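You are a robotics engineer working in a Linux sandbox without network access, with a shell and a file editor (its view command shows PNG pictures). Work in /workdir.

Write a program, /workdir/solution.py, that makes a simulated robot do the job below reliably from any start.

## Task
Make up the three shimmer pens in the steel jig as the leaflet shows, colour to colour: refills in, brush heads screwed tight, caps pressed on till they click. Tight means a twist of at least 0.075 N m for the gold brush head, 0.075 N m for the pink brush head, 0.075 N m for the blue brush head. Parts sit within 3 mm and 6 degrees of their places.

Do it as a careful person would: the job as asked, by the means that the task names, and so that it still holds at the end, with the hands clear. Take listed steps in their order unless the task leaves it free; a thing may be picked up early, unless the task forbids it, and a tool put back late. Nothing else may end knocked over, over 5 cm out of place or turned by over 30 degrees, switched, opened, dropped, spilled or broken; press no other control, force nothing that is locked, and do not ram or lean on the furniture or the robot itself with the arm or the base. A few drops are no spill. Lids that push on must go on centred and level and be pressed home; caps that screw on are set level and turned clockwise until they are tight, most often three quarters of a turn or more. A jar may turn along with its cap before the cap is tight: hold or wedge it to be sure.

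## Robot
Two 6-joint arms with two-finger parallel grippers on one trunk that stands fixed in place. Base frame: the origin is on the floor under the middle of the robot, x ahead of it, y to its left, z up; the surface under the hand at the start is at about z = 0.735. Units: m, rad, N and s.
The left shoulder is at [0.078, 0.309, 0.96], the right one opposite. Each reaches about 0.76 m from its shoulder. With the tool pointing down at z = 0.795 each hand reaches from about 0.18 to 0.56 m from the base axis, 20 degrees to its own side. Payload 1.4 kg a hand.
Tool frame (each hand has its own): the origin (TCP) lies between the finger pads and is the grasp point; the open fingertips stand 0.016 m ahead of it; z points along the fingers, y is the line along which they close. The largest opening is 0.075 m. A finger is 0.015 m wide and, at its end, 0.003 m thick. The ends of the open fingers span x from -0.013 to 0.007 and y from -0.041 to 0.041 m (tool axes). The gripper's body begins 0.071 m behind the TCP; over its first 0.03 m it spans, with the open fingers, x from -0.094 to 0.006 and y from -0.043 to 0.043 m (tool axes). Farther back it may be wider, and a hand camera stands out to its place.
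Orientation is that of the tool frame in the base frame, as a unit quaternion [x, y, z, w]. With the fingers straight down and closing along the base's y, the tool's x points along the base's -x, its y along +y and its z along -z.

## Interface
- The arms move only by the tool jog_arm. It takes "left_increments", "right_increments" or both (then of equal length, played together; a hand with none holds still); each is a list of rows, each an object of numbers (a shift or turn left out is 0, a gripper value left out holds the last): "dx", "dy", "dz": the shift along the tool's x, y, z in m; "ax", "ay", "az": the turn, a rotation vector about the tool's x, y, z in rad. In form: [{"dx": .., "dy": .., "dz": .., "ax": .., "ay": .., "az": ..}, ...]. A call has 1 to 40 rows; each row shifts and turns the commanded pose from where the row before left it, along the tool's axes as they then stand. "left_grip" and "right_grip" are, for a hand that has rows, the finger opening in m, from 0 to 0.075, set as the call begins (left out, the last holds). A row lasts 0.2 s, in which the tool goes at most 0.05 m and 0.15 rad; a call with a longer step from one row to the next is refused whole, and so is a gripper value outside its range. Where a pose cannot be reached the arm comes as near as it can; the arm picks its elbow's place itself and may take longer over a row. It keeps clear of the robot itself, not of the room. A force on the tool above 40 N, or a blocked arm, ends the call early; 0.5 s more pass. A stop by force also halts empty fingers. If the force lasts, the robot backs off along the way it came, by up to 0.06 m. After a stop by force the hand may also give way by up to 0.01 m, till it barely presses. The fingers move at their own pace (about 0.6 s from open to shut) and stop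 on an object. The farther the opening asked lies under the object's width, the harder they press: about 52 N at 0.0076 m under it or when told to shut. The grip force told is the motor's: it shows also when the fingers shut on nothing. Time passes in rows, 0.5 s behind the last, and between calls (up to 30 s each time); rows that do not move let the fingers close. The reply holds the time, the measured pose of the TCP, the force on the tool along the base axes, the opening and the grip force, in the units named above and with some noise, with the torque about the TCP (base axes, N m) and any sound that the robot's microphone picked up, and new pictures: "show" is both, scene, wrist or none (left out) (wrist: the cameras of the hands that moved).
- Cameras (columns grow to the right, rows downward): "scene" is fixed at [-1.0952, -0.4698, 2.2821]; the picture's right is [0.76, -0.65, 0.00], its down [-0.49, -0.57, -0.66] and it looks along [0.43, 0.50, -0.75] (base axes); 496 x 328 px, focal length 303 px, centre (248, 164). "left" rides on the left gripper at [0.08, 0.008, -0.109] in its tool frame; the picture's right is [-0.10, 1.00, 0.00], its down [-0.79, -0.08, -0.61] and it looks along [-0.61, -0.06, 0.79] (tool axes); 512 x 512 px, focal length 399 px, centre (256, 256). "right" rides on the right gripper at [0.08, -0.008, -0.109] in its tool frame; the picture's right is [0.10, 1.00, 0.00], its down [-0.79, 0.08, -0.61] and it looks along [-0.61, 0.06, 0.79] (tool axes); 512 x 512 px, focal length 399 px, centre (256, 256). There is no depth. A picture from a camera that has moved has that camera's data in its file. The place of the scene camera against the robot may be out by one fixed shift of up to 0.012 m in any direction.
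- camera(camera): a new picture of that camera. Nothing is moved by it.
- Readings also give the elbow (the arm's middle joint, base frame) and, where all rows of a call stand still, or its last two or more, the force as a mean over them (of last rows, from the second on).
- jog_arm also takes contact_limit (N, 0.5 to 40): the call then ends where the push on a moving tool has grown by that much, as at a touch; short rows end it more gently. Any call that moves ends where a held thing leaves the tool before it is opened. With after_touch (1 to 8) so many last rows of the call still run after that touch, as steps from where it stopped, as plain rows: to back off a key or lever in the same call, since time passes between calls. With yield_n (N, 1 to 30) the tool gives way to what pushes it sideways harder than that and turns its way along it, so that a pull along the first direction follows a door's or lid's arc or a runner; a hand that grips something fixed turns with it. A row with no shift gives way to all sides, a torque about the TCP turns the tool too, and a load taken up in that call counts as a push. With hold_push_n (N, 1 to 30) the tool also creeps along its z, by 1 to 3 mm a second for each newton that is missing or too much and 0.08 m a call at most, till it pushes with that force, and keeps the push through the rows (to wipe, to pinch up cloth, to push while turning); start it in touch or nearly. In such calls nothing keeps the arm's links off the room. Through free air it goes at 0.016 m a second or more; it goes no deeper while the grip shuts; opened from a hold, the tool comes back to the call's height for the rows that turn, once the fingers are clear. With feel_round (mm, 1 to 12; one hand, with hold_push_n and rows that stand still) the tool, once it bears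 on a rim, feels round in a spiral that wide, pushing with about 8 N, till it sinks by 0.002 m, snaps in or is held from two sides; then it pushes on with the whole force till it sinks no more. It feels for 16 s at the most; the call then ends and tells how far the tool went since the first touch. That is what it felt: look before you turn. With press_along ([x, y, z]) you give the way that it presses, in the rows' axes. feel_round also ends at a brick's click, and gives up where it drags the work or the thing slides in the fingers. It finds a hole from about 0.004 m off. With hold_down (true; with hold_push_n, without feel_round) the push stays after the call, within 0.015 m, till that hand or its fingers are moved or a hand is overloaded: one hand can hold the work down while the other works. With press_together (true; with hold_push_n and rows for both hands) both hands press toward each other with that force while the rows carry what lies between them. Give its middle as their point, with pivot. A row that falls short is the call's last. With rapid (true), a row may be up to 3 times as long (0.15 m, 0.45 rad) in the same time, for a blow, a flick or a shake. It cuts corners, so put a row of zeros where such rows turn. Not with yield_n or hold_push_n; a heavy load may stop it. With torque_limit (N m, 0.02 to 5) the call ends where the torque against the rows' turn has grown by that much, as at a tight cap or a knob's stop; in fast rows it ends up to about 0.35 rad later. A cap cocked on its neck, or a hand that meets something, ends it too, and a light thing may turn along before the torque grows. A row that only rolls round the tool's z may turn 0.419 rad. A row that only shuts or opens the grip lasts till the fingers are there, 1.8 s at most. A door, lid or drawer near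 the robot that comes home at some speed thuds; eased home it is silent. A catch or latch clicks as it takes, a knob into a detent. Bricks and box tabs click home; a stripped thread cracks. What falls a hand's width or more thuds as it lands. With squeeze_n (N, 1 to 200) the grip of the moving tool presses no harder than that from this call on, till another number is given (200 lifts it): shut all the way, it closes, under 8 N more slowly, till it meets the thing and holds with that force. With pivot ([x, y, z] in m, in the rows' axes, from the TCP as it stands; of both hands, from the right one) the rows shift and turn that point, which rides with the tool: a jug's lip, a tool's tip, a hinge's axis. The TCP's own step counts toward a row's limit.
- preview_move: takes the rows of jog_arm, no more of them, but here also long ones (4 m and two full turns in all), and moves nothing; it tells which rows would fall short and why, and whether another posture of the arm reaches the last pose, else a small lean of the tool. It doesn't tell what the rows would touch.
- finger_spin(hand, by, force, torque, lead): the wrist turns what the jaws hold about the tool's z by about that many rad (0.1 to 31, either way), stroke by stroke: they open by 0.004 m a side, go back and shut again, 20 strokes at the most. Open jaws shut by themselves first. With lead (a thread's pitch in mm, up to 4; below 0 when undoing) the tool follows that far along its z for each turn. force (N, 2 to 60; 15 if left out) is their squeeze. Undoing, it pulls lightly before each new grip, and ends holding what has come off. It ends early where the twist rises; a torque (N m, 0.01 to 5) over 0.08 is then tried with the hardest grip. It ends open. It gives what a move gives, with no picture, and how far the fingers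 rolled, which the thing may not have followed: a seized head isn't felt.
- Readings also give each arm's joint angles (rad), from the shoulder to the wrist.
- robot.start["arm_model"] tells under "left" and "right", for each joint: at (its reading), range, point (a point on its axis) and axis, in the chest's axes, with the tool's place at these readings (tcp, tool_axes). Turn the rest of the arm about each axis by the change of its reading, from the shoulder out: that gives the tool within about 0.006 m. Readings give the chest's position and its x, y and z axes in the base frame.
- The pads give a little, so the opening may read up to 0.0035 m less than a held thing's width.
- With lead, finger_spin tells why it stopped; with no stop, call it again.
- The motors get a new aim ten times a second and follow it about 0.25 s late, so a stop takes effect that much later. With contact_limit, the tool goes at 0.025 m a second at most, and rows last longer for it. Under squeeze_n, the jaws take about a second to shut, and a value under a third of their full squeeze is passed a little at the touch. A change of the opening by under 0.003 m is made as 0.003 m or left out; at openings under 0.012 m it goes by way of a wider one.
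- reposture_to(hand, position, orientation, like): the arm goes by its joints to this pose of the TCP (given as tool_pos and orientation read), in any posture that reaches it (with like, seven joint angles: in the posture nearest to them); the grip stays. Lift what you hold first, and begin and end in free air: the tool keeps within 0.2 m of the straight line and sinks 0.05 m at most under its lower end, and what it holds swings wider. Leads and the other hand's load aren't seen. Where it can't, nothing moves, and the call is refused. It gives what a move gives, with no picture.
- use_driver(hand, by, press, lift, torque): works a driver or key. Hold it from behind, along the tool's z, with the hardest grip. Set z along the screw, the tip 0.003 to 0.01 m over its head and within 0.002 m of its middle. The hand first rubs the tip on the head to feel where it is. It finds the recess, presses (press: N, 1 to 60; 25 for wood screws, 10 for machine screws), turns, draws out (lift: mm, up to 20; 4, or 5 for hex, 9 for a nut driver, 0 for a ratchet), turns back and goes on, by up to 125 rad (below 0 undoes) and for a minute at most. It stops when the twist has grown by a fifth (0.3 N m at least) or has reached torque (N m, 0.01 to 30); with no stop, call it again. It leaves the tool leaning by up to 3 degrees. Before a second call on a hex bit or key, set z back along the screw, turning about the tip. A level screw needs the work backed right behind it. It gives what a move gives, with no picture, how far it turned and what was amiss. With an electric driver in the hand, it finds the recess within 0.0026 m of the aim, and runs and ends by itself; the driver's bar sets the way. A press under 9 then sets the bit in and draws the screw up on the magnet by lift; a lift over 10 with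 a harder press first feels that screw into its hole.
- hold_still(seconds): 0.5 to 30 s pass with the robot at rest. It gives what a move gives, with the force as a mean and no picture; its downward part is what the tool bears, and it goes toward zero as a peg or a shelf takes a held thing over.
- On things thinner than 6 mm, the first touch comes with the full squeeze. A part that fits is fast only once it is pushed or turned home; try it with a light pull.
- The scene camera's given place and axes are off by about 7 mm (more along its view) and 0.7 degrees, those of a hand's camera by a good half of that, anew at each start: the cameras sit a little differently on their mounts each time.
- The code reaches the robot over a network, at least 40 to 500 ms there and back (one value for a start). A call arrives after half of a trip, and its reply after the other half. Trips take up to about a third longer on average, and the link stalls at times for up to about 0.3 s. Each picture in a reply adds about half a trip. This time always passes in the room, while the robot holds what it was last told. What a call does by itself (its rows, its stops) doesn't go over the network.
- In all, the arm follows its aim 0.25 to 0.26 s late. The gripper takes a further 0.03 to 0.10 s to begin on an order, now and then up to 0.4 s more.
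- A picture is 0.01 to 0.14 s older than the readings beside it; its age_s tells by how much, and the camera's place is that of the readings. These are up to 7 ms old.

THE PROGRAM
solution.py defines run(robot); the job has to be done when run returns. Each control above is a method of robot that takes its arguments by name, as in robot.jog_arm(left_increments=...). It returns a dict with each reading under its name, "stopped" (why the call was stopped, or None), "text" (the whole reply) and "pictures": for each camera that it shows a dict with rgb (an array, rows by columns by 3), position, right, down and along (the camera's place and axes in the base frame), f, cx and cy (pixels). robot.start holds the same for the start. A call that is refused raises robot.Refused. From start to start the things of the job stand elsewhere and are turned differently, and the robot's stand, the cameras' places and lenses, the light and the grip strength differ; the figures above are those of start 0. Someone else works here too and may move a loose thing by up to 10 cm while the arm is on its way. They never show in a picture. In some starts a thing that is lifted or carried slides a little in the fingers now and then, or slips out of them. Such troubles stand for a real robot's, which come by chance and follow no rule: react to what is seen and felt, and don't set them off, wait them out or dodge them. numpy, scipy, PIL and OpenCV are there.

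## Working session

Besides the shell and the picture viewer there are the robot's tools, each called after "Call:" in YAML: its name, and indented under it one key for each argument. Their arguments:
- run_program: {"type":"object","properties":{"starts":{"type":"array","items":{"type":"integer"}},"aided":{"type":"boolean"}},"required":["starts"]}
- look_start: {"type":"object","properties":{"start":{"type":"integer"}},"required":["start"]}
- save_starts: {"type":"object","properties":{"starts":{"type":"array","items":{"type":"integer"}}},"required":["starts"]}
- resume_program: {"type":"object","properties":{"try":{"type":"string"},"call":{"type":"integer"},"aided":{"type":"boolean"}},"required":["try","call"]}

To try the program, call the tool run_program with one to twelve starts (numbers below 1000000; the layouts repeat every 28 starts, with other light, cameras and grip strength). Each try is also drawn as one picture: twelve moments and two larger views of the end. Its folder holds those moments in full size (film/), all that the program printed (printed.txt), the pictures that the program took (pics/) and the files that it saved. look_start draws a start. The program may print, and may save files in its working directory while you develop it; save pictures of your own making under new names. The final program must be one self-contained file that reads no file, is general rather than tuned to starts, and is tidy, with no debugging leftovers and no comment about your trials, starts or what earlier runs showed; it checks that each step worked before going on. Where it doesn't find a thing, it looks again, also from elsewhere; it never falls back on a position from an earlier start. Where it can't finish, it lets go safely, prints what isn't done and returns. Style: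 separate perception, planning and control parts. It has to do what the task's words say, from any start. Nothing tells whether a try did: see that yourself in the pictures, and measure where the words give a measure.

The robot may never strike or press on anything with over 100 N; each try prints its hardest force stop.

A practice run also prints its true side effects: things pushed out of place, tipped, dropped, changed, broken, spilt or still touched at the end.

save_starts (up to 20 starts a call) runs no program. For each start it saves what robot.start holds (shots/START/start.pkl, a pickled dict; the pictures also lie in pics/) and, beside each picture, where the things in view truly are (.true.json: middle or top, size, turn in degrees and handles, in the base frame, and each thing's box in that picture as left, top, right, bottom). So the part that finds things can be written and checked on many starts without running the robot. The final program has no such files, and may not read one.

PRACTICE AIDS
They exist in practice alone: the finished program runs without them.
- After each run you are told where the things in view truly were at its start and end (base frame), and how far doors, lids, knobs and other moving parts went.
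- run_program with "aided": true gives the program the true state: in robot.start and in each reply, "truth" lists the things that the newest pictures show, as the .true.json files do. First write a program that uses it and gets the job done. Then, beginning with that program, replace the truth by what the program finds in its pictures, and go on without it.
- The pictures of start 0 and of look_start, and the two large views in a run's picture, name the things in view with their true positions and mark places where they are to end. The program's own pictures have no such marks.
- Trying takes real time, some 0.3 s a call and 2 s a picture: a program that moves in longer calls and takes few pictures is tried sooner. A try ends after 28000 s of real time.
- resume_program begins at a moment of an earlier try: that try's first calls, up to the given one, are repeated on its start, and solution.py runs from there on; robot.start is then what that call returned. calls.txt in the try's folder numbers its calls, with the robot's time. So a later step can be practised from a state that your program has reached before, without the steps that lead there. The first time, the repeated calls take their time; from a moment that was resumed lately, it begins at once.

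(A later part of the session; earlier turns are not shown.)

```bash
cd /workdir && cat dev/src/01_geometry.py dev/src/02_things.py dev/src/03_kinematics.py
```

```text
"""Make up three shimmer pens in the steel jig: barrels, refills, brush heads, caps.

The arms' own readings are too coarse for this work, so every hand picture is located on the
cutting mat's grid. The "world" frame below is that of the grid, laid as near to the base frame
as it goes. Poses are 4 x 4 matrices; a part's frame has its origin in the middle of its lower
end and its z along its axis. Units: m, rad, N, s.
"""
import functools
import itertools
from dataclasses import dataclass

import cv2
import numpy as np
from scipy.optimize import lsq_linear
from scipy.spatial import ConvexHull, cKDTree
from scipy.spatial.distance import cdist
from scipy.spatial.transform import Rotation


# ======================================================================================
# Geometry
# ======================================================================================

X, Y, Z = np.eye(3)
DEG = np.pi / 180


def unit(v):
    return v / (np.linalg.norm(v, axis=-1, keepdims=True) + 1e-12)


def wrap(angle, period=2 * np.pi):
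    return (angle + period / 2) % period - period / 2


def heading(angle):
    return np.array([np.cos(angle), np.sin(angle), 0.0])


def azimuth(v):
    return np.arctan2(v[1], v[0])


def rot(vector):
    return cv2.Rodrigues(np.asarray(vector, float))[0]


def rotvec(matrix):
    return Rotation.from_matrix(matrix).as_rotvec()


def pose(position=(0, 0, 0), rotation=np.eye(3)):
    T = np.eye(4)
    T[:3, :3], T[:3, 3] = rotation, position
    return T


def inv(T):
    return pose(-T[:3, :3].T @ T[:3, 3], T[:3, :3].T)


def apply(T, points):
    return np.asarray(points) @ T[:3, :3].T + T[:3, 3]


def from_twist(twist):
    return pose(twist[:3], rot(twist[3:]))


def to_twist(T):
    return np.r_[T[:3, 3], rotvec(T[:3, :3])]


def pose_gap(A, B):
    """The shift and the turn from pose A to pose B, in the axes that both are given in."""
    return np.r_[B[:3, 3] - A[:3, 3], rotvec(B[:3, :3] @ A[:3, :3].T)]


def shifted(T, shift):
    return pose(T[:3, 3] + shift, T[:3, :3])


def turned(T, vector, about):
    """T turned by a rotation vector about a point."""
    R = rot(vector)
    return pose(about + R @ (T[:3, 3] - about), R @ T[:3, :3])


def swing(a, b):
    """The least rotation vector that turns direction a into direction b."""
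    normal = np.cross(a, b)
    return unit(normal) * np.arctan2(np.linalg.norm(normal), a @ b)


def blend(A, B, share):
    turn = rotvec(A[:3, :3].T @ B[:3, :3])
    return pose(A[:3, 3] + share * (B[:3, 3] - A[:3, 3]), A[:3, :3] @ rot(share * turn))


def axis_pose(origin, axis):
    return pose(origin, rot(swing(Z, unit(axis))))


def tool_axes(bearing, lean):
    """Fingers closing level and leaning from straight down toward a bearing.

    A positive lean takes the hand camera under the fingers, a negative one over them.
    """
    return rot(bearing * Z) @ rot(-lean * Y) @ np.diag([-1.0, 1.0, -1.0])


class Piece:
    """A convex piece of a thing, with the paint that it shows."""

    def __init__(self, points, paint=None):
        self.points = np.asarray(points, float)
        self.paint = paint
        self.planes = np.unique(ConvexHull(self.points).equations.round(6), axis=0)

    def distance(self, points):
        """A lower bound of each point's distance, below zero inside."""
        return (points @ self.planes[:, :3].T + self.planes[:, 3]).max(axis=-1)

    def hides(self, eye, points, grow=0.0):
        """Which points lie in or behind the piece, seen from an eye outside it."""
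        start = self.planes[:, :3] @ eye + self.planes[:, 3] - grow
        rate = (points - eye) @ self.planes[:, :3].T
        share = -start / np.where(np.abs(rate) < 1e-12, 1e-12, rate)
        enter = np.where(rate < 0, share, 0.0).max(axis=1)
        leave = np.where(rate >= 0, share, 1.0).min(axis=1)
        return (enter < np.minimum(leave, 1.0)) & (start.max() > 0)


def box(xs, ys, zs, paint=None):
    return Piece([(x, y, z) for x in xs for y in ys for z in zs], paint)


def lathe(profile, paint=None, sides=32):
    """A piece turned about z from (height, radius) pairs."""
    angles = np.arange(sides) * 2 * np.pi / sides
    return Piece([r * heading(a) + z * Z for z, r in profile for a in angles], paint)
# ======================================================================================
# What the things and the hands look like
# ======================================================================================

COLOURS = ("gold", "pink", "blue")
GRID_PITCH = 0.02
DESK_Z = 0.735
MAT_Z = 0.741
MAT_DEPTH, MAT_WIDTH = 0.33, 0.68
JIG_HEIGHT = 0.03
JIG_HALF = (0.032, 0.095)
SOCKET_PITCH = 0.06
SOCKET_DEPTH = 0.025
TAG_CORNERS = np.array([(-0.0323, 0.0155, 0), (-0.0173, 0.0155, 0), (-0.0173, -0.0155, 0), (-0.0323, -0.0155, 0)])
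SOCKET_CORNERS = np.array([0.0125 * heading(-k * 60 * DEG) for k in range(6)])
NECK_LENGTH = 0.008
COLLAR_LENGTH = 0.022


@dataclass(eq=False)
class Kind:
    """One kind of part. 'body' paint is the pen's own colour."""
    name: str
    length: float
    radius: float
    profile: list
    sides: int = 32

    def __post_init__(self):
        self.pieces = [lathe(rings, paint, self.sides if i == 0 else 32)
                       for i, (paint, rings) in enumerate(self.profile)]
        self.heights = np.arange(0.001, self.length, 0.002)
        rings = np.array([ring for _, rings in self.profile for ring in rings])
        self.radii = np.interp(self.heights, rings[:, 0], rings[:, 1])
        ends = [rings[-1][0] for _, rings in self.profile]
        self.paints = np.array([self.profile[i][0] for i in np.searchsorted(ends, self.heights)])


BARREL = Kind("barrel", 0.085, 0.009, [
    ("body", [(0.0, 0.0104), (0.077, 0.0104)]),
    ("body", [(0.077, 0.0073), (0.085, 0.0072)])], sides=6)
REFILL = Kind("refill", 0.085, 0.0048, [
    ("body", [(0.0, 0.0048), (0.073, 0.0048)]),
    ("white", [(0.073, 0.0048), (0.085, 0.0048)])])
HEAD = Kind("brush head", 0.0575, 0.011, [
    ("body", [(0.0, 0.0104), (0.002, 0.0109), (0.0205, 0.0109), (0.022, 0.0099)]),
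    ("body", [(0.022, 0.0077), (0.030, 0.0077), (0.0345, 0.006), (0.038, 0.0038)]),
    ("metal", [(0.038, 0.0028), (0.043, 0.0028)]),
    ("white", [(0.043, 0.0027), (0.048, 0.003), (0.0575, 0.0004)])])
CAP = Kind("cap", 0.043, 0.0105, [
    ("body", [(0.0, 0.0105), (0.002, 0.0105)]),
    ("metal", [(0.002, 0.0107), (0.006, 0.0107)]),
    ("body", [(0.006, 0.0105), (0.041, 0.0105), (0.043, 0.009)])])

JIG_BLOCK = box((-JIG_HALF[0], JIG_HALF[0]), (-JIG_HALF[1], JIG_HALF[1]), (-JIG_HEIGHT, 0.0))

STAND = box((-0.019, 0.019), (-0.03, 0.03), (0.0, 0.022))
BACKDROP = box((0.0, 0.3), (-1.0, 1.0), (0.0, 0.28))

OPEN = 0.075

# Hand, in the tool frame. A finger's y is measured outward from its pad.
FINGER_PIECES = [
    [(0.0065, y, z) for y, z in ((0, 0.016), (0.003, 0.016), (0, -0.014), (0.0076, -0.014))]
    + [(x, y, z) for x, z, t in ((-0.004, 0.016, 0.003), (-0.031, -0.014, 0.0076)) for y in (0, t)],
    [(x, y, z) for z, back, t in ((-0.014, -0.031, 0.0076), (-0.034, -0.05, 0.016))
     for x in (0.0065, back) for y in (0, t)],
    [(x, y, z) for z, back, t in ((-0.034, -0.05, 0.016), (-0.052, -0.094, 0.024),
                                  (-0.07, -0.094, 0.024))
     for x in (0.0065, back) for y in (0, t)]]
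FINGERS = {sign: [Piece(np.array(points) * (1, sign, 1)) for points in FINGER_PIECES]
           for sign in (-1, 1)}
HAND_BODY = [box((-0.094, 0.0065), (-0.05, 0.05), (-0.095, -0.062)),
             box((-0.08, -0.01), (-0.033, 0.033), (-0.2, -0.095)),
             box((-0.01, 0.07), (-0.014, 0.014), (-0.128, -0.114)),
             box((0.062, 0.11), (-0.027, 0.027), (-0.14, -0.095))]
# Edges of a finger that its own camera sees against the background, each from end to end.
FINGER_EDGES = np.array([
    [(0.00616, 0.02455, -0.05366), (0.00616, 0.00738, -0.01263)],
    [(0.00591, 0.00760, -0.01258), (0.00602, 0.00240, 0.01639)],
    [(0.00555, 0.00260, 0.01569), (0.00554, 0.00000, 0.01415)],
    [(-0.00341, 0.00004, 0.01629), (-0.01717, 0.00004, 0.00115)],
    [(-0.01716, 0.00001, 0.00115), (-0.04053, 0.00160, -0.02469)]])


def hand_solids(tool, opening):
    """The hand's convex pieces, each with its pose."""
    solids = [(piece, tool) for piece in HAND_BODY]
    for sign, pieces in FINGERS.items():
        solids += [(piece, tool @ pose(sign * opening / 2 * Y)) for piece in pieces]
    return solids


@dataclass(eq=False)
class Part:
    kind: Kind
    colour: str
    pose: np.ndarray = None

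    def __str__(self):
        return f"{self.colour} {self.kind.name}"

    @property
    def axis(self):
        return self.pose[:3, 2]

    def at(self, height):
        return self.pose[:3, 3] + height * self.axis

    @property
    def middle(self):
        return self.at(self.kind.length / 2)

    def moved(self, by):
        return Part(self.kind, self.colour, by @ self.pose)

    def solids(self):
        return [(piece, self.pose) for piece in self.kind.pieces]

    def balls(self):
        """The part as a row of balls: x, y, z, radius."""
        heights, radii = self.kind.heights[1::2], self.kind.radii[1::2]
        inset = np.clip(heights, radii * 0.6, self.kind.length - radii * 0.6)
        return np.c_[self.pose[:3, 3] + inset[:, None] * self.axis, radii]


@dataclass
class Jig:
    """Its frame lies in the middle of its top; each colour's socket is so far along its y."""
    pose: np.ndarray
    sockets: dict

    def socket(self, colour):
        return self.pose @ pose(self.sockets[colour] * Y)

    def solids(self):
        return [(JIG_BLOCK, self.pose)]


@dataclass
class Mat:
    """The cutting mat from corner to corner."""
    low: np.ndarray
    high: np.ndarray

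    def floor(self, places, margin=0.0):
        """The height of the mat or the desk at these places."""
        xy = np.asarray(places)[..., :2]
        return np.where(((xy > self.low - margin) & (xy < self.high + margin)).all(axis=-1), MAT_Z, DESK_Z)
# ======================================================================================
# Arm models: as the motors read it, and as it truly stands
# ======================================================================================

JOINTS = [0, 1, 3, 4, 5, 6]
STIFFNESS = np.array([80.0, 80.0, 80.0, 10.0, 10.0, 10.0])


class Chain:
    """An arm by its readings: a base yaw, three parallel pitch joints, a wrist yaw and a roll."""

    def __init__(self, model, chest):
        self.rest = np.array(model["at"])[JOINTS]
        self.limits = np.array(model["range"])[JOINTS]
        self.points = np.array(model["point"])[JOINTS] + chest
        self.axes = unit(np.array(model["axis"])[JOINTS])
        axes = Rotation.from_matrix(np.array(model["tool_axes"]).T).as_matrix()
        self.rest_tool = pose(np.array(model["tcp"]) + chest, axes)
        yaw, roll = self.axes[4:]
        self.wrist = self.points[5] + roll * ((self.points[4] - self.points[5]) @ roll)
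        self.wrist_in_tool = apply(inv(self.rest_tool), self.wrist)
        self.outward = np.cross(self.axes[1], Z)
        self.upper = self._planar(self.points[2] - self.points[1])
        self.fore = self._planar(self.points[3] - self.points[2])
        self.yaw_terms = self.axes[1] @ roll, self.axes[1] @ np.cross(yaw, roll)

    def _planar(self, v):
        return complex(v[2], v @ self.outward)

    def frames(self, q):
        """The tool's pose, and a point and the direction of each joint's axis."""
        R, t, points, axes = np.eye(3), np.zeros(3), [], []
        for point, axis, turn in zip(self.points, self.axes, q - self.rest):
            points.append(R @ point + t)
            axes.append(R @ axis)
            R = R @ rot(axis * turn)
            t = points[-1] - R @ point
        return pose(t, R) @ self.rest_tool, np.array(points), np.array(axes)

    def forward(self, q):
        return self.frames(q)[0]

    def jacobian(self, q, point=(0, 0, 0)):
        """Of a point given in the tool frame: three rows of shift, three of turn."""
        tool, points, axes = self.frames(q)
        return np.vstack([np.cross(axes, apply(tool, point) - points).T, axes.T])

    def inverse(self, tool):
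        """The elbow-up joint angles for a tool pose, or None out of reach."""
        pitch_axis, yaw_axis, roll_axis = self.axes[1], self.axes[4], self.axes[5]
        wrist = apply(tool, self.wrist_in_tool) - self.points[0]
        base = wrap(azimuth(wrist) - azimuth(self.outward))
        back = rot(-base * Z)
        R = back @ tool[:3, :3] @ self.rest_tool[:3, :3].T
        v = R @ roll_axis
        a, b = self.yaw_terms
        yaw = np.arcsin(np.clip(pitch_axis @ v / np.hypot(a, b) * np.sign(b), -1, 1)) - np.arctan(a / b)
        yawed = rot(yaw * yaw_axis)
        pitch = np.angle(self._planar(v) / self._planar(yawed @ roll_axis))
        pitched = rot(pitch * pitch_axis)
        w = yawed.T @ pitched.T @ R @ yaw_axis
        roll = np.arctan2(np.cross(yaw_axis, w) @ roll_axis, yaw_axis @ w)
        reach = self._planar(back @ wrist + self.points[0] - self.points[1]
                             - pitched @ (self.wrist - self.points[3]))
        cosine = (abs(reach) ** 2 - abs(self.upper) ** 2 - abs(self.fore) ** 2) / (
            2 * abs(self.upper) * abs(self.fore))
        if abs(cosine) >= 1:
            return None
        elbow = np.arccos(cosine) - np.angle(self.fore / self.upper)
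        shoulder = np.angle(reach / (self.upper + self.fore * np.exp(1j * elbow)))
        q = self.rest + [base * self.axes[0][2], shoulder, elbow, pitch - shoulder - elbow, yaw, roll]
        q[[3, 5]] = wrap(q[[3, 5]])
        return q

    def room(self, q):
        """The least angle left to a joint's end, a stretched elbow or a wrist turned square."""
        bend = q[2] - self.rest[2] + np.angle(self.fore / self.upper)
        ends = np.minimum(q - self.limits[:, 0], self.limits[:, 1] - q)
        return min(ends.min(), (bend - 0.2) / 2, ends[4] - 0.3)


class Calibration:
    """Where a tool truly is in the world for given joint readings, learnt from pictures.

    The unknowns: the pose of the arm's base, six joint offsets and the give of two wrist joints
    under the hand's weight.
    """
    SPREAD = np.r_[0.02, 0.02, 0.006, 0.012, 0.015, 0.02, 0.015, 0.015, 0.015, 0.06, 0.06, 0.06,
                   0.003, 0.003]
    USUAL = np.r_[np.zeros(12), 0.007, 0.007]
    BACKLASH = np.array([0.0025, 0.0, 0.0, 0.0028, 0.0034, 0.0022])
    NOISE = np.r_[[0.0006] * 3, [0.002] * 3]
    HAND_WEIGHT, HAND_MIDDLE = 12.0, np.array([-0.04, 0.0, -0.115])

    def __init__(self, chain):
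        self.chain = chain
        self.values = self.USUAL.copy()
        self.covariance = np.diag(self.SPREAD ** 2)
        self.sightings = []
        self.last_miss = None

    def _terms(self, q, lead):
        """The joints' turn by backlash, with the aim leading them so far, and the weight's torque on them."""
        torque = -self.HAND_WEIGHT * self.chain.jacobian(q, self.HAND_MIDDLE)[2]
        return self.BACKLASH * np.tanh((torque - STIFFNESS * lead) / 0.2), torque

    def _model(self, q, slack, torque):
        """The modelled tool pose and its derivatives by the unknowns."""
        true = q + slack + self.values[6:12]
        true[3:5] += self.values[12:] * torque[3:5]
        tool, points, axes = self.chain.frames(true)
        foot = self.chain.points[0]
        base = shifted(turned(np.eye(4), self.values[3:6], foot), self.values[:3])
        joints = np.vstack([np.cross(axes, tool[:3, 3] - points).T, axes.T])
        tilt = np.vstack([np.cross(np.eye(3), tool[:3, 3] - foot).T, np.eye(3)])
        return base @ tool, np.hstack([np.eye(6)[:, :3], tilt, joints, joints[:, 3:5] * torque[3:5]])

    def tool(self, q, lead=0.0):
        tool = self._model(q, *self._terms(q, lead))[0]
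        if self.last_miss is None:
            return tool
        where, miss = self.last_miss
        return tool @ from_twist(miss * np.exp(-np.sum((q - where) ** 2) / 0.35 ** 2))

    def joints(self, tool, lead=0.0):
        """The joint readings at which the tool truly has this pose, or None."""
        q = self.chain.inverse(shifted(tool, -self.values[:3]))
        if q is None:
            q = self.chain.inverse(shifted(tool, -0.04 * unit((tool[:3, 3] - self.chain.points[0]) * (1, 1, 0))))
        for _ in range(3):
            if q is None:
                break
            q = self.chain.inverse(tool @ inv(self.tool(q, lead)) @ self.chain.forward(q))
        return q

    def learn(self, q, lead, tool, doubt):
        """Take in that the tool was seen at this pose, give or take whole cells of the grid.

        Gives the pose in its likeliest cell, or None if it is too unsure or too far off.
        """
        terms = self._terms(q, lead)
        model, derivatives = self._model(q, *terms)
        noise = self.NOISE * np.hypot(1, doubt / 0.0003)
        scatter = derivatives @ self.covariance @ derivatives.T + np.diag(noise ** 2)
        miss = pose_gap(model, tool)
        likely = scatter[:2, 2:] @ np.linalg.solve(scatter[2:, 2:], miss[2:])
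        cells = np.r_[likely + wrap(miss[:2] - likely, GRID_PITCH) - miss[:2], 0]
        tool, miss = shifted(tool, cells), miss + np.r_[cells, 0, 0, 0]
        self.surprise = miss @ np.linalg.solve(scatter, miss)
        self.cell_miss = miss[:2] - likely
        if doubt > 0.001 or self.surprise > 400:
            return None
        near = [s for s in self.sightings if np.abs(s[0] - q).max() < 0.08]
        if len(near) >= 2:
            self.sightings = [s for s in self.sightings if s is not near[0]]
        self.sightings = self.sightings[-60:] + [(q.copy(), terms, tool, noise)]
        for _ in range(3 if len(self.sightings) < 6 else 1):
            self._refit()
        self.last_miss = q.copy(), to_twist(inv(self._model(q, *terms)[0]) @ tool)
        return tool

    def _refit(self):
        rows, misses = [np.diag(1 / self.SPREAD)], [(self.USUAL - self.values) / self.SPREAD]
        for q, terms, seen, noise in self.sightings:
            model, derivatives = self._model(q, *terms)
            miss = pose_gap(model, seen) / noise
            trust = 1 / np.sqrt(1 + miss @ miss / 30) if len(self.sightings) >= 6 else 1.0
            rows.append(trust * derivatives / noise[:, None])
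            misses.append(trust * miss)
        rows = np.vstack(rows)
        self.covariance = np.linalg.inv(rows.T @ rows)
        self.values += self.covariance @ rows.T @ np.concatenate(misses)

    def move_world(self, shift):
        """Count the grid's cells from another crossing."""
        self.values[:3] += shift
        self.sightings = [(q, terms, shifted(tool, shift), noise) for q, terms, tool, noise in self.sightings]
```

```bash
cd /workdir && cat dev/src/04_perception.py
```

```text
# ======================================================================================
# Perception
# ======================================================================================

MAT_RGB = np.array([104.0, 125.0, 106.0])


def sample(image, uv):
    """Bilinear values at picture points; a pixel's middle is at +0.5."""
    flat = np.asarray(uv, np.float32).reshape(-1, 2) - 0.5
    padded = np.vstack([flat, np.zeros((-len(flat) % 512, 2), np.float32)]).reshape(-1, 512, 2)
    values = cv2.remap(image, padded[..., 0], padded[..., 1], cv2.INTER_LINEAR,
                       borderMode=cv2.BORDER_REPLICATE)
    return values.reshape((-1,) + image.shape[2:])[:len(flat)].reshape(uv.shape[:-1] + image.shape[2:])


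def ramp(value, low, high):
    return np.clip((value - low) / (high - low), 0, 1)


def paint_likeness(rgb, paint):
    """From 0 to 1: how much white-balanced colours look like a paint."""
    r, g, b = np.moveaxis(rgb, -1, 0)
    top = rgb.max(axis=-1) + 6
    if paint == "blue":
        like = ramp((b - r) / top, 0.1, 0.26) * ramp((b - g) / top, 0.0, 0.08)
    elif paint == "pink":
        like = ramp((r - g) / top, 0.14, 0.28) * ramp((b - g) / top, -0.17, -0.08)
    elif paint == "gold":
        like = ramp((g - b) / top, 0.33, 0.4) * ramp((r - g) / top, -0.02, 0.08)
    elif paint == "mat":
        like = ramp((g - r) / top, 0.05, 0.1) * ramp((g - b) / top, 0.04, 0.09)
    elif paint == "dark":
        return ramp(top, 105, 70)
    elif paint == "black":
        return ramp(top, 91, 66)
    else:
        like = ramp((top - 6 - rgb.min(axis=-1)) / top, 0.24, 0.14) * ramp(top, 60, 95)
    return like * ramp(top, 22, 40)


def picture_pose(picture):
    axes = np.column_stack([picture["right"], picture["down"], picture["along"]])
    return pose(picture["position"], Rotation.from_matrix(axes).as_matrix())


class View:
    """One hand picture with the camera's true pose in the world."""

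    def __init__(self, picture, camera):
        self.rgb = picture["rgb"].astype(np.float32)
        self.focal = picture["f"]
        self.centre = np.array([picture["cx"], picture["cy"]])
        self.size = np.array(self.rgb.shape[1::-1])
        self.camera = camera
        self.hands = []
        self.on_grid = False
        self._maps = {}

    @property
    def eye(self):
        return self.camera[:3, 3]

    def move(self, shift):
        self.camera = shifted(self.camera, shift)
        self.hands = [(piece, shifted(where, shift)) for piece, where in self.hands]

    def project(self, points):
        local = (points - self.eye) @ self.camera[:3, :3]
        return local[..., :2] / np.maximum(local[..., 2:], 1e-3) * self.focal + self.centre

    def own_rays(self, uv):
        return np.c_[(uv - self.centre) / self.focal, np.ones(len(uv))]

    def on_plane(self, uv, z):
        rays = self.own_rays(uv) @ self.camera[:3, :3].T
        return self.eye + rays * ((z - self.eye[2]) / np.minimum(rays[:, 2:], -1e-6))

    def within(self, uv, margin=2):
        return ((uv > margin) & (uv < self.size - margin)).all(axis=-1)

    def paint_map(self, paint):
        if paint not in self._maps:
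            like = paint_likeness(cv2.GaussianBlur(self.rgb, (0, 0), 0.7), paint)
            self._maps[paint] = like.astype(np.float32)
        return self._maps[paint]

    def open_map(self):
        """1 where no hand is in the way."""
        if "open" not in self._maps:
            mask = np.ones(self.size[::-1], np.uint8)
            for piece, where in self.hands:
                points = apply(where, piece.points)
                if ((points - self.eye) @ self.camera[:3, 2]).min() > 0.01:
                    cv2.fillConvexPoly(mask, cv2.convexHull(self.project(points).astype(np.int32)), 0)
            mask[[0, -1]] = mask[:, [0, -1]] = 0
            self._maps["open"] = cv2.erode(mask, np.ones((5, 5), np.uint8)).astype(np.float32)
        return self._maps["open"]


# ---- the camera's pose from the mat's grid ----

def grid_ridges(rgb):
    """Points on thin bright lines over green, their normals, and the green beside them."""
    grey = cv2.GaussianBlur(rgb.mean(axis=2), (0, 0), 1.1)
    gx, gy = cv2.Sobel(grey, -1, 1, 0, ksize=1) / 2, cv2.Sobel(grey, -1, 0, 1, ksize=1) / 2
    xx, yy = cv2.Sobel(grey, -1, 2, 0, ksize=1), cv2.Sobel(grey, -1, 0, 2, ksize=1)
    xy = cv2.Sobel(gx, -1, 0, 1, ksize=1) / 2
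    root = np.hypot(xx - yy, 2 * xy)
    across, along = (xx + yy - root) / 2, (xx + yy + root) / 2
    ridge = (across < -1.0) & (np.abs(along) < -0.5 * across)
    ridge[:4] = ridge[-4:] = ridge[:, :4] = ridge[:, -4:] = False
    v, u = np.nonzero(ridge)
    if len(u) < 100:
        return None
    angle = np.arctan2(*[cv2.GaussianBlur(c * ridge, (0, 0), 2.2)[v, u] for c in (-2 * xy, yy - xx)]) / 2
    normal = np.c_[np.cos(angle), np.sin(angle)]
    offset = normal * (-(gx[v, u] * normal[:, 0] + gy[v, u] * normal[:, 1]) / across[v, u])[:, None]
    uv = np.c_[u, v] + 0.5 + offset
    smooth = cv2.GaussianBlur(rgb, (0, 0), 0.9)
    sides = sample(smooth, np.array([uv + 3.5 * normal, uv - 3.5 * normal]))
    r, g, b = np.moveaxis(sides, -1, 0)
    level = sides.mean(axis=2)
    keep = (((g > 1.05 * r + 2) & (g > 0.85 * b) & (g > 30)).all(axis=0) & (np.abs(offset) <= 0.55).all(axis=1)
            & (np.abs(level[0] - level[1]) < 0.8 * (grey[v, u] - level.mean(axis=0)) + 2))
    uv, normal, green = uv[keep], normal[keep], sides.mean(axis=0)[keep]
    if len(uv) < 100:
        return None
    i, j = cKDTree(uv).query_pairs(16, output_type="ndarray").T
    alike = np.abs((normal[i] * normal[j]).sum(axis=1)) > 0.93
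    i, j = np.r_[i[alike], j[alike]], np.r_[j[alike], i[alike]]
    dx, dy = (uv[j] - uv[i]).T
    for width in (2.2, 0.9):
        inside = np.abs(dx * normal[i, 0] + dy * normal[i, 1]) < width
        n, sx, sy, xx, yy, xy = [np.bincount(i, inside * term, len(uv))
                                 for term in (1.0, dx, dy, dx * dx, dy * dy, dx * dy)]
        xx, yy, xy = xx - sx * sx / (n + 1), yy - sy * sy / (n + 1), xy - sx * sy / (n + 1)
        angle = np.arctan2(2 * xy, xx - yy) / 2
        normal = np.c_[-np.sin(angle), np.cos(angle)]
    long = xx + yy > 300
    return uv[long], normal[long], green[long]


def weighted_step(jacobian, residual, weight, damping):
    weighted = (jacobian * weight[:, None]).T
    information = weighted @ jacobian + damping
    return -np.linalg.solve(information, weighted @ residual), information


def locate_on_grid(view):
    """The camera pose nearest to the view's own that fits the grid, how sure it is (m), and the
    mat's colour; or None."""
    found = grid_ridges(view.rgb)
    if found is None or len(found[0]) < 200:
        return None
    uv, normal, green = found
    rays = view.own_rays(uv)
    planes = unit(np.cross(rays, np.c_[-normal[:, 1], normal[:, 0], np.zeros(len(uv))]))
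    R, eye = view.camera[:3, :3], view.eye.copy()
    for scale in (0.2, 0.12, 0.08, 0.05, 0.03, 0.02, 0.015, 0.015):
        world = planes @ R.T
        runs = (np.abs(world[:, 1]) < np.abs(world[:, 0])).astype(int)
        miss = world[np.arange(len(runs)), runs]
        step, _ = weighted_step(np.cross(world, np.eye(3)[runs]), miss,
                                (1 + (miss / scale) ** 2) ** -2, 0.03 * np.eye(3))
        R = rot(step) @ R
    keep = (np.abs(miss) < 0.05) & (rays @ R[2] < -0.15)
    rays, runs, green = rays[keep], runs[keep], green[keep]
    if np.bincount(runs, minlength=2).min() < 40:
        return None
    crossed, index, lines = 1 - runs, np.arange(len(runs)), np.eye(3)[runs]
    world = unit(rays @ R.T)
    slope, weight = world[index, crossed] / -world[:, 2], world[:, 2] ** 4
    heights = eye[2] - MAT_Z + np.arange(-0.025, 0.025, 0.0007)
    waves = np.array([np.exp(2j * np.pi / GRID_PITCH * np.outer(heights, slope[own])) @ weight[own]
                      / weight[own].sum() for own in (crossed == 0, crossed == 1)])
    best = np.abs(waves).sum(axis=0).argmax()
    eye = np.r_[-np.angle(waves[:, best]) * GRID_PITCH / (2 * np.pi), heights[best] + MAT_Z]
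    for scale in (4, 3, 2, 1.5, 1, 0.7, 0.5, 0.4, 0.4, 0.4):
        world = rays @ R.T
        to_line = world * ((MAT_Z - eye[2]) / world[:, 2:])
        to_line[index, crossed] -= wrap((eye + to_line)[index, crossed], GRID_PITCH)
        plane = np.cross(to_line, lines)
        per_pixel = np.linalg.norm((plane @ R)[:, :2], axis=1) / view.focal
        miss = (plane * world).sum(axis=1) / per_pixel
        jacobian = np.c_[np.cross(world, lines), np.cross(world, plane)] / per_pixel[:, None]
        step, information = weighted_step(jacobian, miss, (1 + (miss / scale) ** 2) ** -2, 10 * np.eye(6))
        eye, R = eye + step[:3], rot(step[3:]) @ R
    fits = np.abs(miss) < 0.7
    if min(fits[runs == 0].mean(), fits[runs == 1].mean()) < 0.75:
        return None
    eye[:2] = view.eye[:2] + wrap(eye[:2] - view.eye[:2], GRID_PITCH)
    doubt = np.sqrt(np.trace(np.linalg.inv(information)[:3, :3]))
    return pose(eye, R), doubt, np.median(green[fits], axis=0)


# ---- fitting outlines to edges ----

def find_edges(view, uv, normal, reach, paint):
    """How far along each outward normal the edge of a paint lies, and whether one was found."""
    steps = np.arange(-reach - 2.5, reach + 2.6, 0.5)
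    tangent = np.c_[-normal[:, 1], normal[:, 0]]
    line = uv[:, None] + steps[:, None] * normal[:, None]
    profile = np.mean([sample(view.rgb, line + k * tangent[:, None]) for k in (-1, 0, 1)], axis=0)
    change = profile[:, 2:] - profile[:, :-2]
    grey = change.mean(axis=2, keepdims=True)
    strength = np.sqrt(grey[..., 0] ** 2 + 1.5 * ((change - grey) ** 2).sum(axis=2))
    like = paint_likeness(profile, paint)
    middle, offsets = strength[:, 4:-4], steps[5:-5]
    before = np.maximum(like[:, 1:-9], like[:, :-10])
    after = np.minimum(like[:, 9:-1], like[:, 10:])
    peak = (middle >= strength[:, 3:-5]) & (middle >= strength[:, 5:-3])
    score = peak * np.sqrt(middle) * np.maximum(before - 0.8 * after, 0) * np.exp(-0.5 * (offsets / reach) ** 2)
    best, rows = score.argmax(axis=1), np.arange(len(uv))
    around = np.arange(-2, 3)
    mass = np.maximum(strength[rows[:, None], best[:, None] + 4 + around] - 0.5 * middle[rows, best, None], 0)
    return offsets[best] + 0.5 * (mass @ around) / (mass.sum(axis=1) + 1e-6), score[rows, best] > 0.9


def along_segments(view, starts, ends, spacing):
    """Points spaced evenly in the picture along a chain of segments, with their normals."""
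    span = view.project(ends) - view.project(starts)
    lengths = np.linalg.norm(span, axis=1)
    edges = np.r_[0, np.cumsum(lengths)]
    marks = np.arange(spacing / 2, min(edges[-1], 4000), spacing)
    i = np.searchsorted(edges, marks) - 1
    share = ((marks - edges[i]) / lengths[i])[:, None]
    return starts[i] + share * (ends[i] - starts[i]), unit(span[i] @ [[0, -1], [1, 0]])


def unhidden(view, points, blockers):
    """Which points the view shows; blockers are (piece, pose, margin)."""
    seen = view.within(view.project(points), 6)
    for piece, where, grow in blockers:
        if seen.any():
            local = inv(where)
            seen[seen] = ~piece.hides(apply(local, view.eye), apply(local, points[seen]), grow)
    return seen


def outline(view, piece, where, blockers):
    """Points on a piece's outline that the view can see, with their outward normals."""
    points = apply(where, piece.points)
    hull = points[cv2.convexHull(view.project(points).astype(np.float32), returnPoints=False)[:, 0]]
    points, normals = along_segments(view, hull, np.roll(hull, -1, axis=0), 2.5)
    seen = unhidden(view, points, [b for b in blockers if b[0] is not piece or b[1] is not where])
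    return points[seen], normals[seen]


@dataclass
class Fit:
    pose: np.ndarray
    support: float
    count: int
    doubt: np.ndarray


def fit_pose(marks, start, spread, pivot, reaches):
    """Move a thing from 'start' till its marks lie on edges in the pictures.

    marks(pose) lists (view, points, normals, paint). 'spread' says how far the thing may shift
    and turn about the pivot, along and about the world's axes, as six figures or a covariance.
    """
    spread = np.asarray(spread, float)
    prior = np.linalg.inv(spread) if spread.ndim == 2 else np.diag(spread ** -2)
    twist, where, information = np.zeros(6), start, prior
    support = count = 0
    for reach in reaches:
        rows, gaps, asked = [], [], 0
        for view, points, normals, paint in marks(where):
            asked += len(points)
            if not len(points):
                continue
            gap, found = find_edges(view, view.project(points), normals, reach, paint)
            local = (points - view.eye) @ view.camera[:3, :3]
            pull = np.c_[normals, -(normals * local[:, :2]).sum(axis=1) / local[:, 2]]
            pull = (pull * view.focal / local[:, 2:]) @ view.camera[:3, :3].T
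            rows.append(np.c_[pull, np.cross(points - pivot - twist[:3], pull), np.ones(len(pull))][found])
            gaps.append(gap[found])
        if sum(map(len, gaps)) < 8:
            return Fit(start, 0.0, 0, np.linalg.inv(prior))
        rows, gaps = np.vstack(rows), np.concatenate(gaps)
        step, full_prior = np.zeros(7), np.diag(np.r_[np.zeros(6), 0.1 ** -2])
        full_prior[:6, :6] = prior
        for scale in (reach, reach / 2, max(reach / 4, 0.5), max(reach / 6, 0.5)):
            weighted = rows.T * (1 + ((gaps - rows @ step) / scale) ** 2) ** -2 / 0.8 ** 2
            information = weighted @ rows + full_prior
            step = np.linalg.solve(information, weighted @ gaps - full_prior @ np.r_[twist, 0])
        twist = twist + step[:6]
        where = shifted(turned(start, twist[3:], pivot), twist[:3])
        count = int((np.abs(gaps - rows @ step) < 1.0).sum())
        support = count / asked
    return Fit(where, support, count, np.linalg.inv(information)[:6, :6])


def fit_part(part, views, spread, blockers=(), reaches=(7, 4, 2.5, 2), pivot=None):
    """Fit a part's outline in some views; blockers are the solids that may hide it."""
    def marks(where):
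        own = [(piece, where, -0.0001) for piece in part.kind.pieces]
        others = [(piece, at, 0.0005) for piece, at in blockers]
        for view in views:
            hands = [(piece, at, 0.0) for piece, at in view.hands]
            for piece in part.kind.pieces:
                if piece.paint != "metal":
                    paint = part.colour if piece.paint == "body" else piece.paint
                    yield view, *outline(view, piece, where, own + others + hands), paint
    return fit_pose(marks, part.pose, spread, part.middle if pivot is None else pivot, reaches)


def fit_mount(shots, mount):
    """The camera's pose in the tool frame, from (picture, opening) pairs that show bare fingers."""
    views = [(View(picture, mount), opening) for picture, opening in shots]

    def marks(where):
        for view, opening in views:
            for sign in (-1, 1):
                edges = apply(where, (FINGER_EDGES + opening / 2 * Y) * (1, sign, 1))
                for edge in edges:
                    margin = 0.12 * (edge[1] - edge[0])
                    points, normals = along_segments(view, edge[:1] + margin, edge[1:] - margin, 2.0)
                    seen = view.within(view.project(points), 12)
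                    yield view, points[seen], -sign * normals[seen], "black"
    fit = fit_pose(marks, np.eye(4), [0.004] * 3 + [0.006] * 3, mount[:3, 3], (24, 14, 8, 4, 2.5, 2))
    return inv(fit.pose) @ mount, fit.support


# ---- the jig and the mat ----

PLAN_CORNER, PLAN_STEP, PLAN_SHAPE = np.array([0.2, -0.7]), 0.002, (290, 700)


def plan_map(views, paint, z):
    """A paint's likeness over a level plane as the views show it, and how many show each place."""
    cells = np.moveaxis(np.indices(PLAN_SHAPE), 0, -1)
    points = np.dstack([PLAN_CORNER + PLAN_STEP * cells, np.full(PLAN_SHAPE, z)])
    total, seen = np.zeros(PLAN_SHAPE, np.float32), np.zeros(PLAN_SHAPE, np.float32)
    for view in views:
        uv = view.project(points)
        shown = sample(view.open_map(), uv)
        total += shown * sample(view.paint_map(paint), uv)
        seen += shown
    return total / np.maximum(seen, 1), seen


def peaks(field, least):
    """The places of a plan map's tops."""
    field = cv2.GaussianBlur(field, (0, 0), 3)
    cells = np.argwhere((field >= cv2.dilate(field, np.ones((11, 11)))) & (field > least))
    return PLAN_CORNER + PLAN_STEP * cells[np.argsort(-field[tuple(cells.T)])[:12]]


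def fit_jig(jig, views, spread, blockers=(), reaches=(9, 5, 2.5, 2)):
    """Fit the rims of the jig's colour tags and the near rims of its sockets."""
    def marks(where):
        for view in views:
            hiding = [(*solid, 0.001) for solid in list(blockers) + view.hands]
            for colour, y in jig.sockets.items():
                tag, rim = apply(where, TAG_CORNERS + y * Y), apply(where, SOCKET_CORNERS + y * Y)
                after = np.roll(rim, -1, axis=0)
                near = unit(rim + after - 2 * rim.mean(axis=0)) @ unit(view.eye - rim[0]) > 0.2
                for starts, ends, paint in ((tag[:-1], tag[1:], colour), (rim[near], after[near], "dark")):
                    points, normals = along_segments(view, starts, ends, 2.5)
                    seen = unhidden(view, points, hiding)
                    yield view, points[seen], normals[seen], paint
    return fit_pose(marks, jig.pose, spread, jig.pose[:3, 3], reaches)


def find_jig(views, blockers=()):
    """The jig, known by its three tags in a row with a socket beside each; or None."""
    top = MAT_Z + JIG_HEIGHT
    tags = [peaks(plan_map(views, colour, top)[0], 0.3) for colour in COLOURS]
    best = None
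    for places in itertools.product(*tags):
        places = np.array(places)
        middle = places.mean(axis=0)
        along = np.linalg.svd(places - middle)[2][0]
        steps = np.round((places - middle) @ along / SOCKET_PITCH)
        if sorted(steps) != [-1, 0, 1] or np.abs(middle + SOCKET_PITCH * np.outer(steps, along) - places).max() > 0.009:
            continue
        for sign in (-1, 1):
            turn = rot((azimuth(sign * along) - np.pi / 2) * Z)
            jig = Jig(pose(np.r_[middle, top] - turn @ TAG_CORNERS.mean(axis=0), turn),
                      dict(zip(COLOURS, sign * steps * SOCKET_PITCH)))
            fit = fit_jig(jig, views, [0.01, 0.01, 0.0003, 0.001, 0.001, 0.1], blockers, (14, 9, 5, 2.5, 2))
            if fit.support > 0.55 and (best is None or fit.count > best[0]):
                best = fit.count, Jig(fit.pose, jig.sockets)



def find_mat(views):
    """The mat, as far as the views show it."""
    green, seen = plan_map(views, "mat", MAT_Z)
    green = cv2.morphologyEx(((green > 0.6) & (seen >= 1)).astype(np.uint8), cv2.MORPH_OPEN, np.ones((5, 5), np.uint8))
    extent = []
    for axis in (0, 1):
        lines = np.nonzero(green.sum(axis=1 - axis) >= 12)[0]
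        extent.append(PLAN_CORNER[axis] + PLAN_STEP * (lines[[0, -1]] + (-1, 1)))
    return Mat(*np.transpose(extent))


# ---- the parts ----

def likeness(views, kind, colour, origins, axes):
    """How well parts so placed would explain the paints seen, about 0 to 1, and how much of
    them is seen, in whole views."""
    step = 1 + len(kind.heights) // 16
    heights, radii, paints = kind.heights[::step], kind.radii[::step], kind.paints[::step]
    body, count = paints == "body", len(heights)
    across = np.r_[-0.6 * radii, 0 * radii, 0.6 * radii, -radii - 0.003, radii + 0.003, np.tile([-0.5, 0, 0.5], 2) * kind.radius]
    inside = np.arange(len(across)) < 3 * count
    own = np.r_[np.tile(body, 3), np.zeros(2 * count + 6, bool)]
    white = np.r_[np.zeros(count, bool), paints == "white", np.zeros(3 * count + 6, bool)]
    groups = np.array([own, white, inside & ~own, ~inside], np.float32)
    groups[3, -6:] = 2.0
    sums, weights, shown = 0.0, 0.0, 0.0
    for view in views:
        sight = view.eye - origins - axes * kind.length / 2
        distance = np.linalg.norm(sight, axis=1, keepdims=True)
        near = np.minimum(0.3 / distance, 1.5) * ramp(distance, 0.52, 0.42)
        cosine = np.abs((unit(sight) * axes).sum(axis=1, keepdims=True))
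        beyond = (0.003 + radii[[0, -1]] * cosine) / np.sqrt(np.maximum(1 - cosine ** 2, 0.1))
        along = np.hstack([np.tile(heights, (len(origins), 5)),
                           np.repeat((0, kind.length) + beyond * (-1, 1), 3, axis=1)])
        uv = view.project(origins[:, None] + along[..., None] * axes[:, None]
                          + across[:, None] * unit(np.cross(axes, sight))[:, None])
        racked = (axes[:, 2:] > 0.9) & (along < 0.026) & (kind.length > 0.06)
        seen = sample(view.open_map(), uv) * near * ~racked
        like = sample(view.paint_map(colour), uv) * seen
        terms = like @ groups.T
        if white.any():
            terms[:, 1] = (sample(view.paint_map("white"), uv[:, white]) * seen[:, white]).sum(axis=1)
        sums, weights, shown = sums + terms, weights + seen @ groups.T, shown + seen.mean(axis=1)
    shares = sums / (weights + 0.3)
    worth = np.array([1.0 - 0.15 * white.any(), 0.15, -0.25, -0.9])
    return shares @ worth, shown


def guesses(views, kind, colour, mat, around, count):
    """The likeliest ways in which a part may lie or stand, within (place, radius) if given."""
    anchor = 0.013 if kind is HEAD else kind.length / 2
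    pitches = (0.0, -16 * DEG) if kind is HEAD else (0.0,)
    lying = [heading(yaw) * np.cos(pitch) + np.sin(pitch) * Z
             for pitch in pitches for yaw in np.arange(0, 2 * np.pi, 10 * DEG if kind.length > 0.06 else 15 * DEG)]
    origins, axes = [], []
    for height, ways, thin in ((kind.radius, lying, 2), (anchor, [Z, -Z][:1 + (kind is CAP)], 1)):
        cells = np.argwhere(plan_map(views, colour, MAT_Z + height)[0][::thin, ::thin] > 0.45) * thin
        places = PLAN_CORNER + PLAN_STEP * cells
        places = places[places[:, 0] < mat.high[0]]
        if around:
            places = places[np.linalg.norm(places - around[0][:2], axis=1) < around[1]]
        places = np.c_[places, mat.floor(places) + height]
        origins += [places - anchor * way for way in ways]
        axes += [np.tile(way, (len(places), 1)) for way in ways]
    origins, axes = np.vstack(origins), np.vstack(axes)
    if not len(origins):
        return []
    score, shown = np.hstack([likeness(views, kind, colour, origins[i:i + 4000], axes[i:i + 4000])
                              for i in range(0, len(origins), 4000)])
    score, found = score * ramp(shown, -0.4, min(1.2, 0.5 * len(views))), []
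    while len(found) < count and score.max() > 0.3:
        i = score.argmax()
        found.append(Part(kind, colour, axis_pose(origins[i], axes[i])))
        score[(np.linalg.norm(origins - origins[i], axis=1) < 0.025) & (axes @ axes[i] > 0.7)] = 0
    return found


def free_spread(part, shift, rise, tilt):
    """How far a part may be off: round ones cannot be seen to turn about their axis."""
    spin = np.outer(part.axis, part.axis)
    spread = np.diag(np.r_[shift, shift, rise, 0, 0, 0] ** 2)
    spread[3:, 3:] = tilt ** 2 * (np.eye(3) - spin) + (0.25 if part.kind is BARREL else 1e-4) ** 2 * spin
    return spread


def sightings(views, kind, colour, mat, blockers=(), around=None):
    """The places where a part may be, as (quality, part), the best first."""
    found = []
    for part in guesses(views, kind, colour, mat, around, 4):
        useful = [view for view in views if sample(view.open_map(), view.project(part.middle[None]))[0] > 0.5]
        useful = sorted(useful, key=lambda view: np.linalg.norm(view.eye - part.middle))[:4]
        if kind is BARREL:
            spun = [Part(kind, colour, part.pose @ pose(rotation=rot(k * 20 * DEG * Z))) for k in range(3)]
            part = max(spun, key=lambda p: fit_part(p, useful, free_spread(p, 0.003, 0.0005, 0.02), blockers, (5, 2.5)).count)
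        fit = fit_part(part, useful, free_spread(part, 0.004, 0.002, 0.15), blockers)
        part.pose = fit.pose
        score, shown = likeness(views, kind, colour, part.pose[None, :3, 3], part.axis[None])
        grounded = abs((part.balls()[:, 2] - part.balls()[:, 3]).min() - mat.floor(part.middle)) < 0.008
        found.append((score[0] * ramp(shown[0], -0.4, min(1.2, 0.5 * len(views))) * (0.5 + 0.5 * fit.support) * grounded, part))
    return sorted(found, key=lambda sighting: -sighting[0])


def overlap(one, other):
    a, b = one.balls(), other.balls()
    return (np.linalg.norm(a[:, None, :3] - b[:, :3], axis=2) < 0.6 * (a[:, 3:] + b[:, 3])).any()


def find_parts(views, kinds, colour, mat, known=(), blockers=(), around=None):
    """The parts of one colour that best explain the views together, beside those known."""
    options = [[(quality, part) for quality, part in sightings(views, kind, colour, mat, blockers, around)
                if quality > 0.4 and not any(overlap(part, other) for other in known)] + [(0.25, None)]
               for kind in kinds]
    DEBUG[:] = options
    fitting = [choice for choice in itertools.product(*options)
               if not any(a and b and overlap(a, b) for (_, a), (_, b) in itertools.combinations(choice, 2))]
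    return [part for _, part in max(fitting, key=lambda choice: sum(q for q, _ in choice)) if part]


DEBUG = []
```

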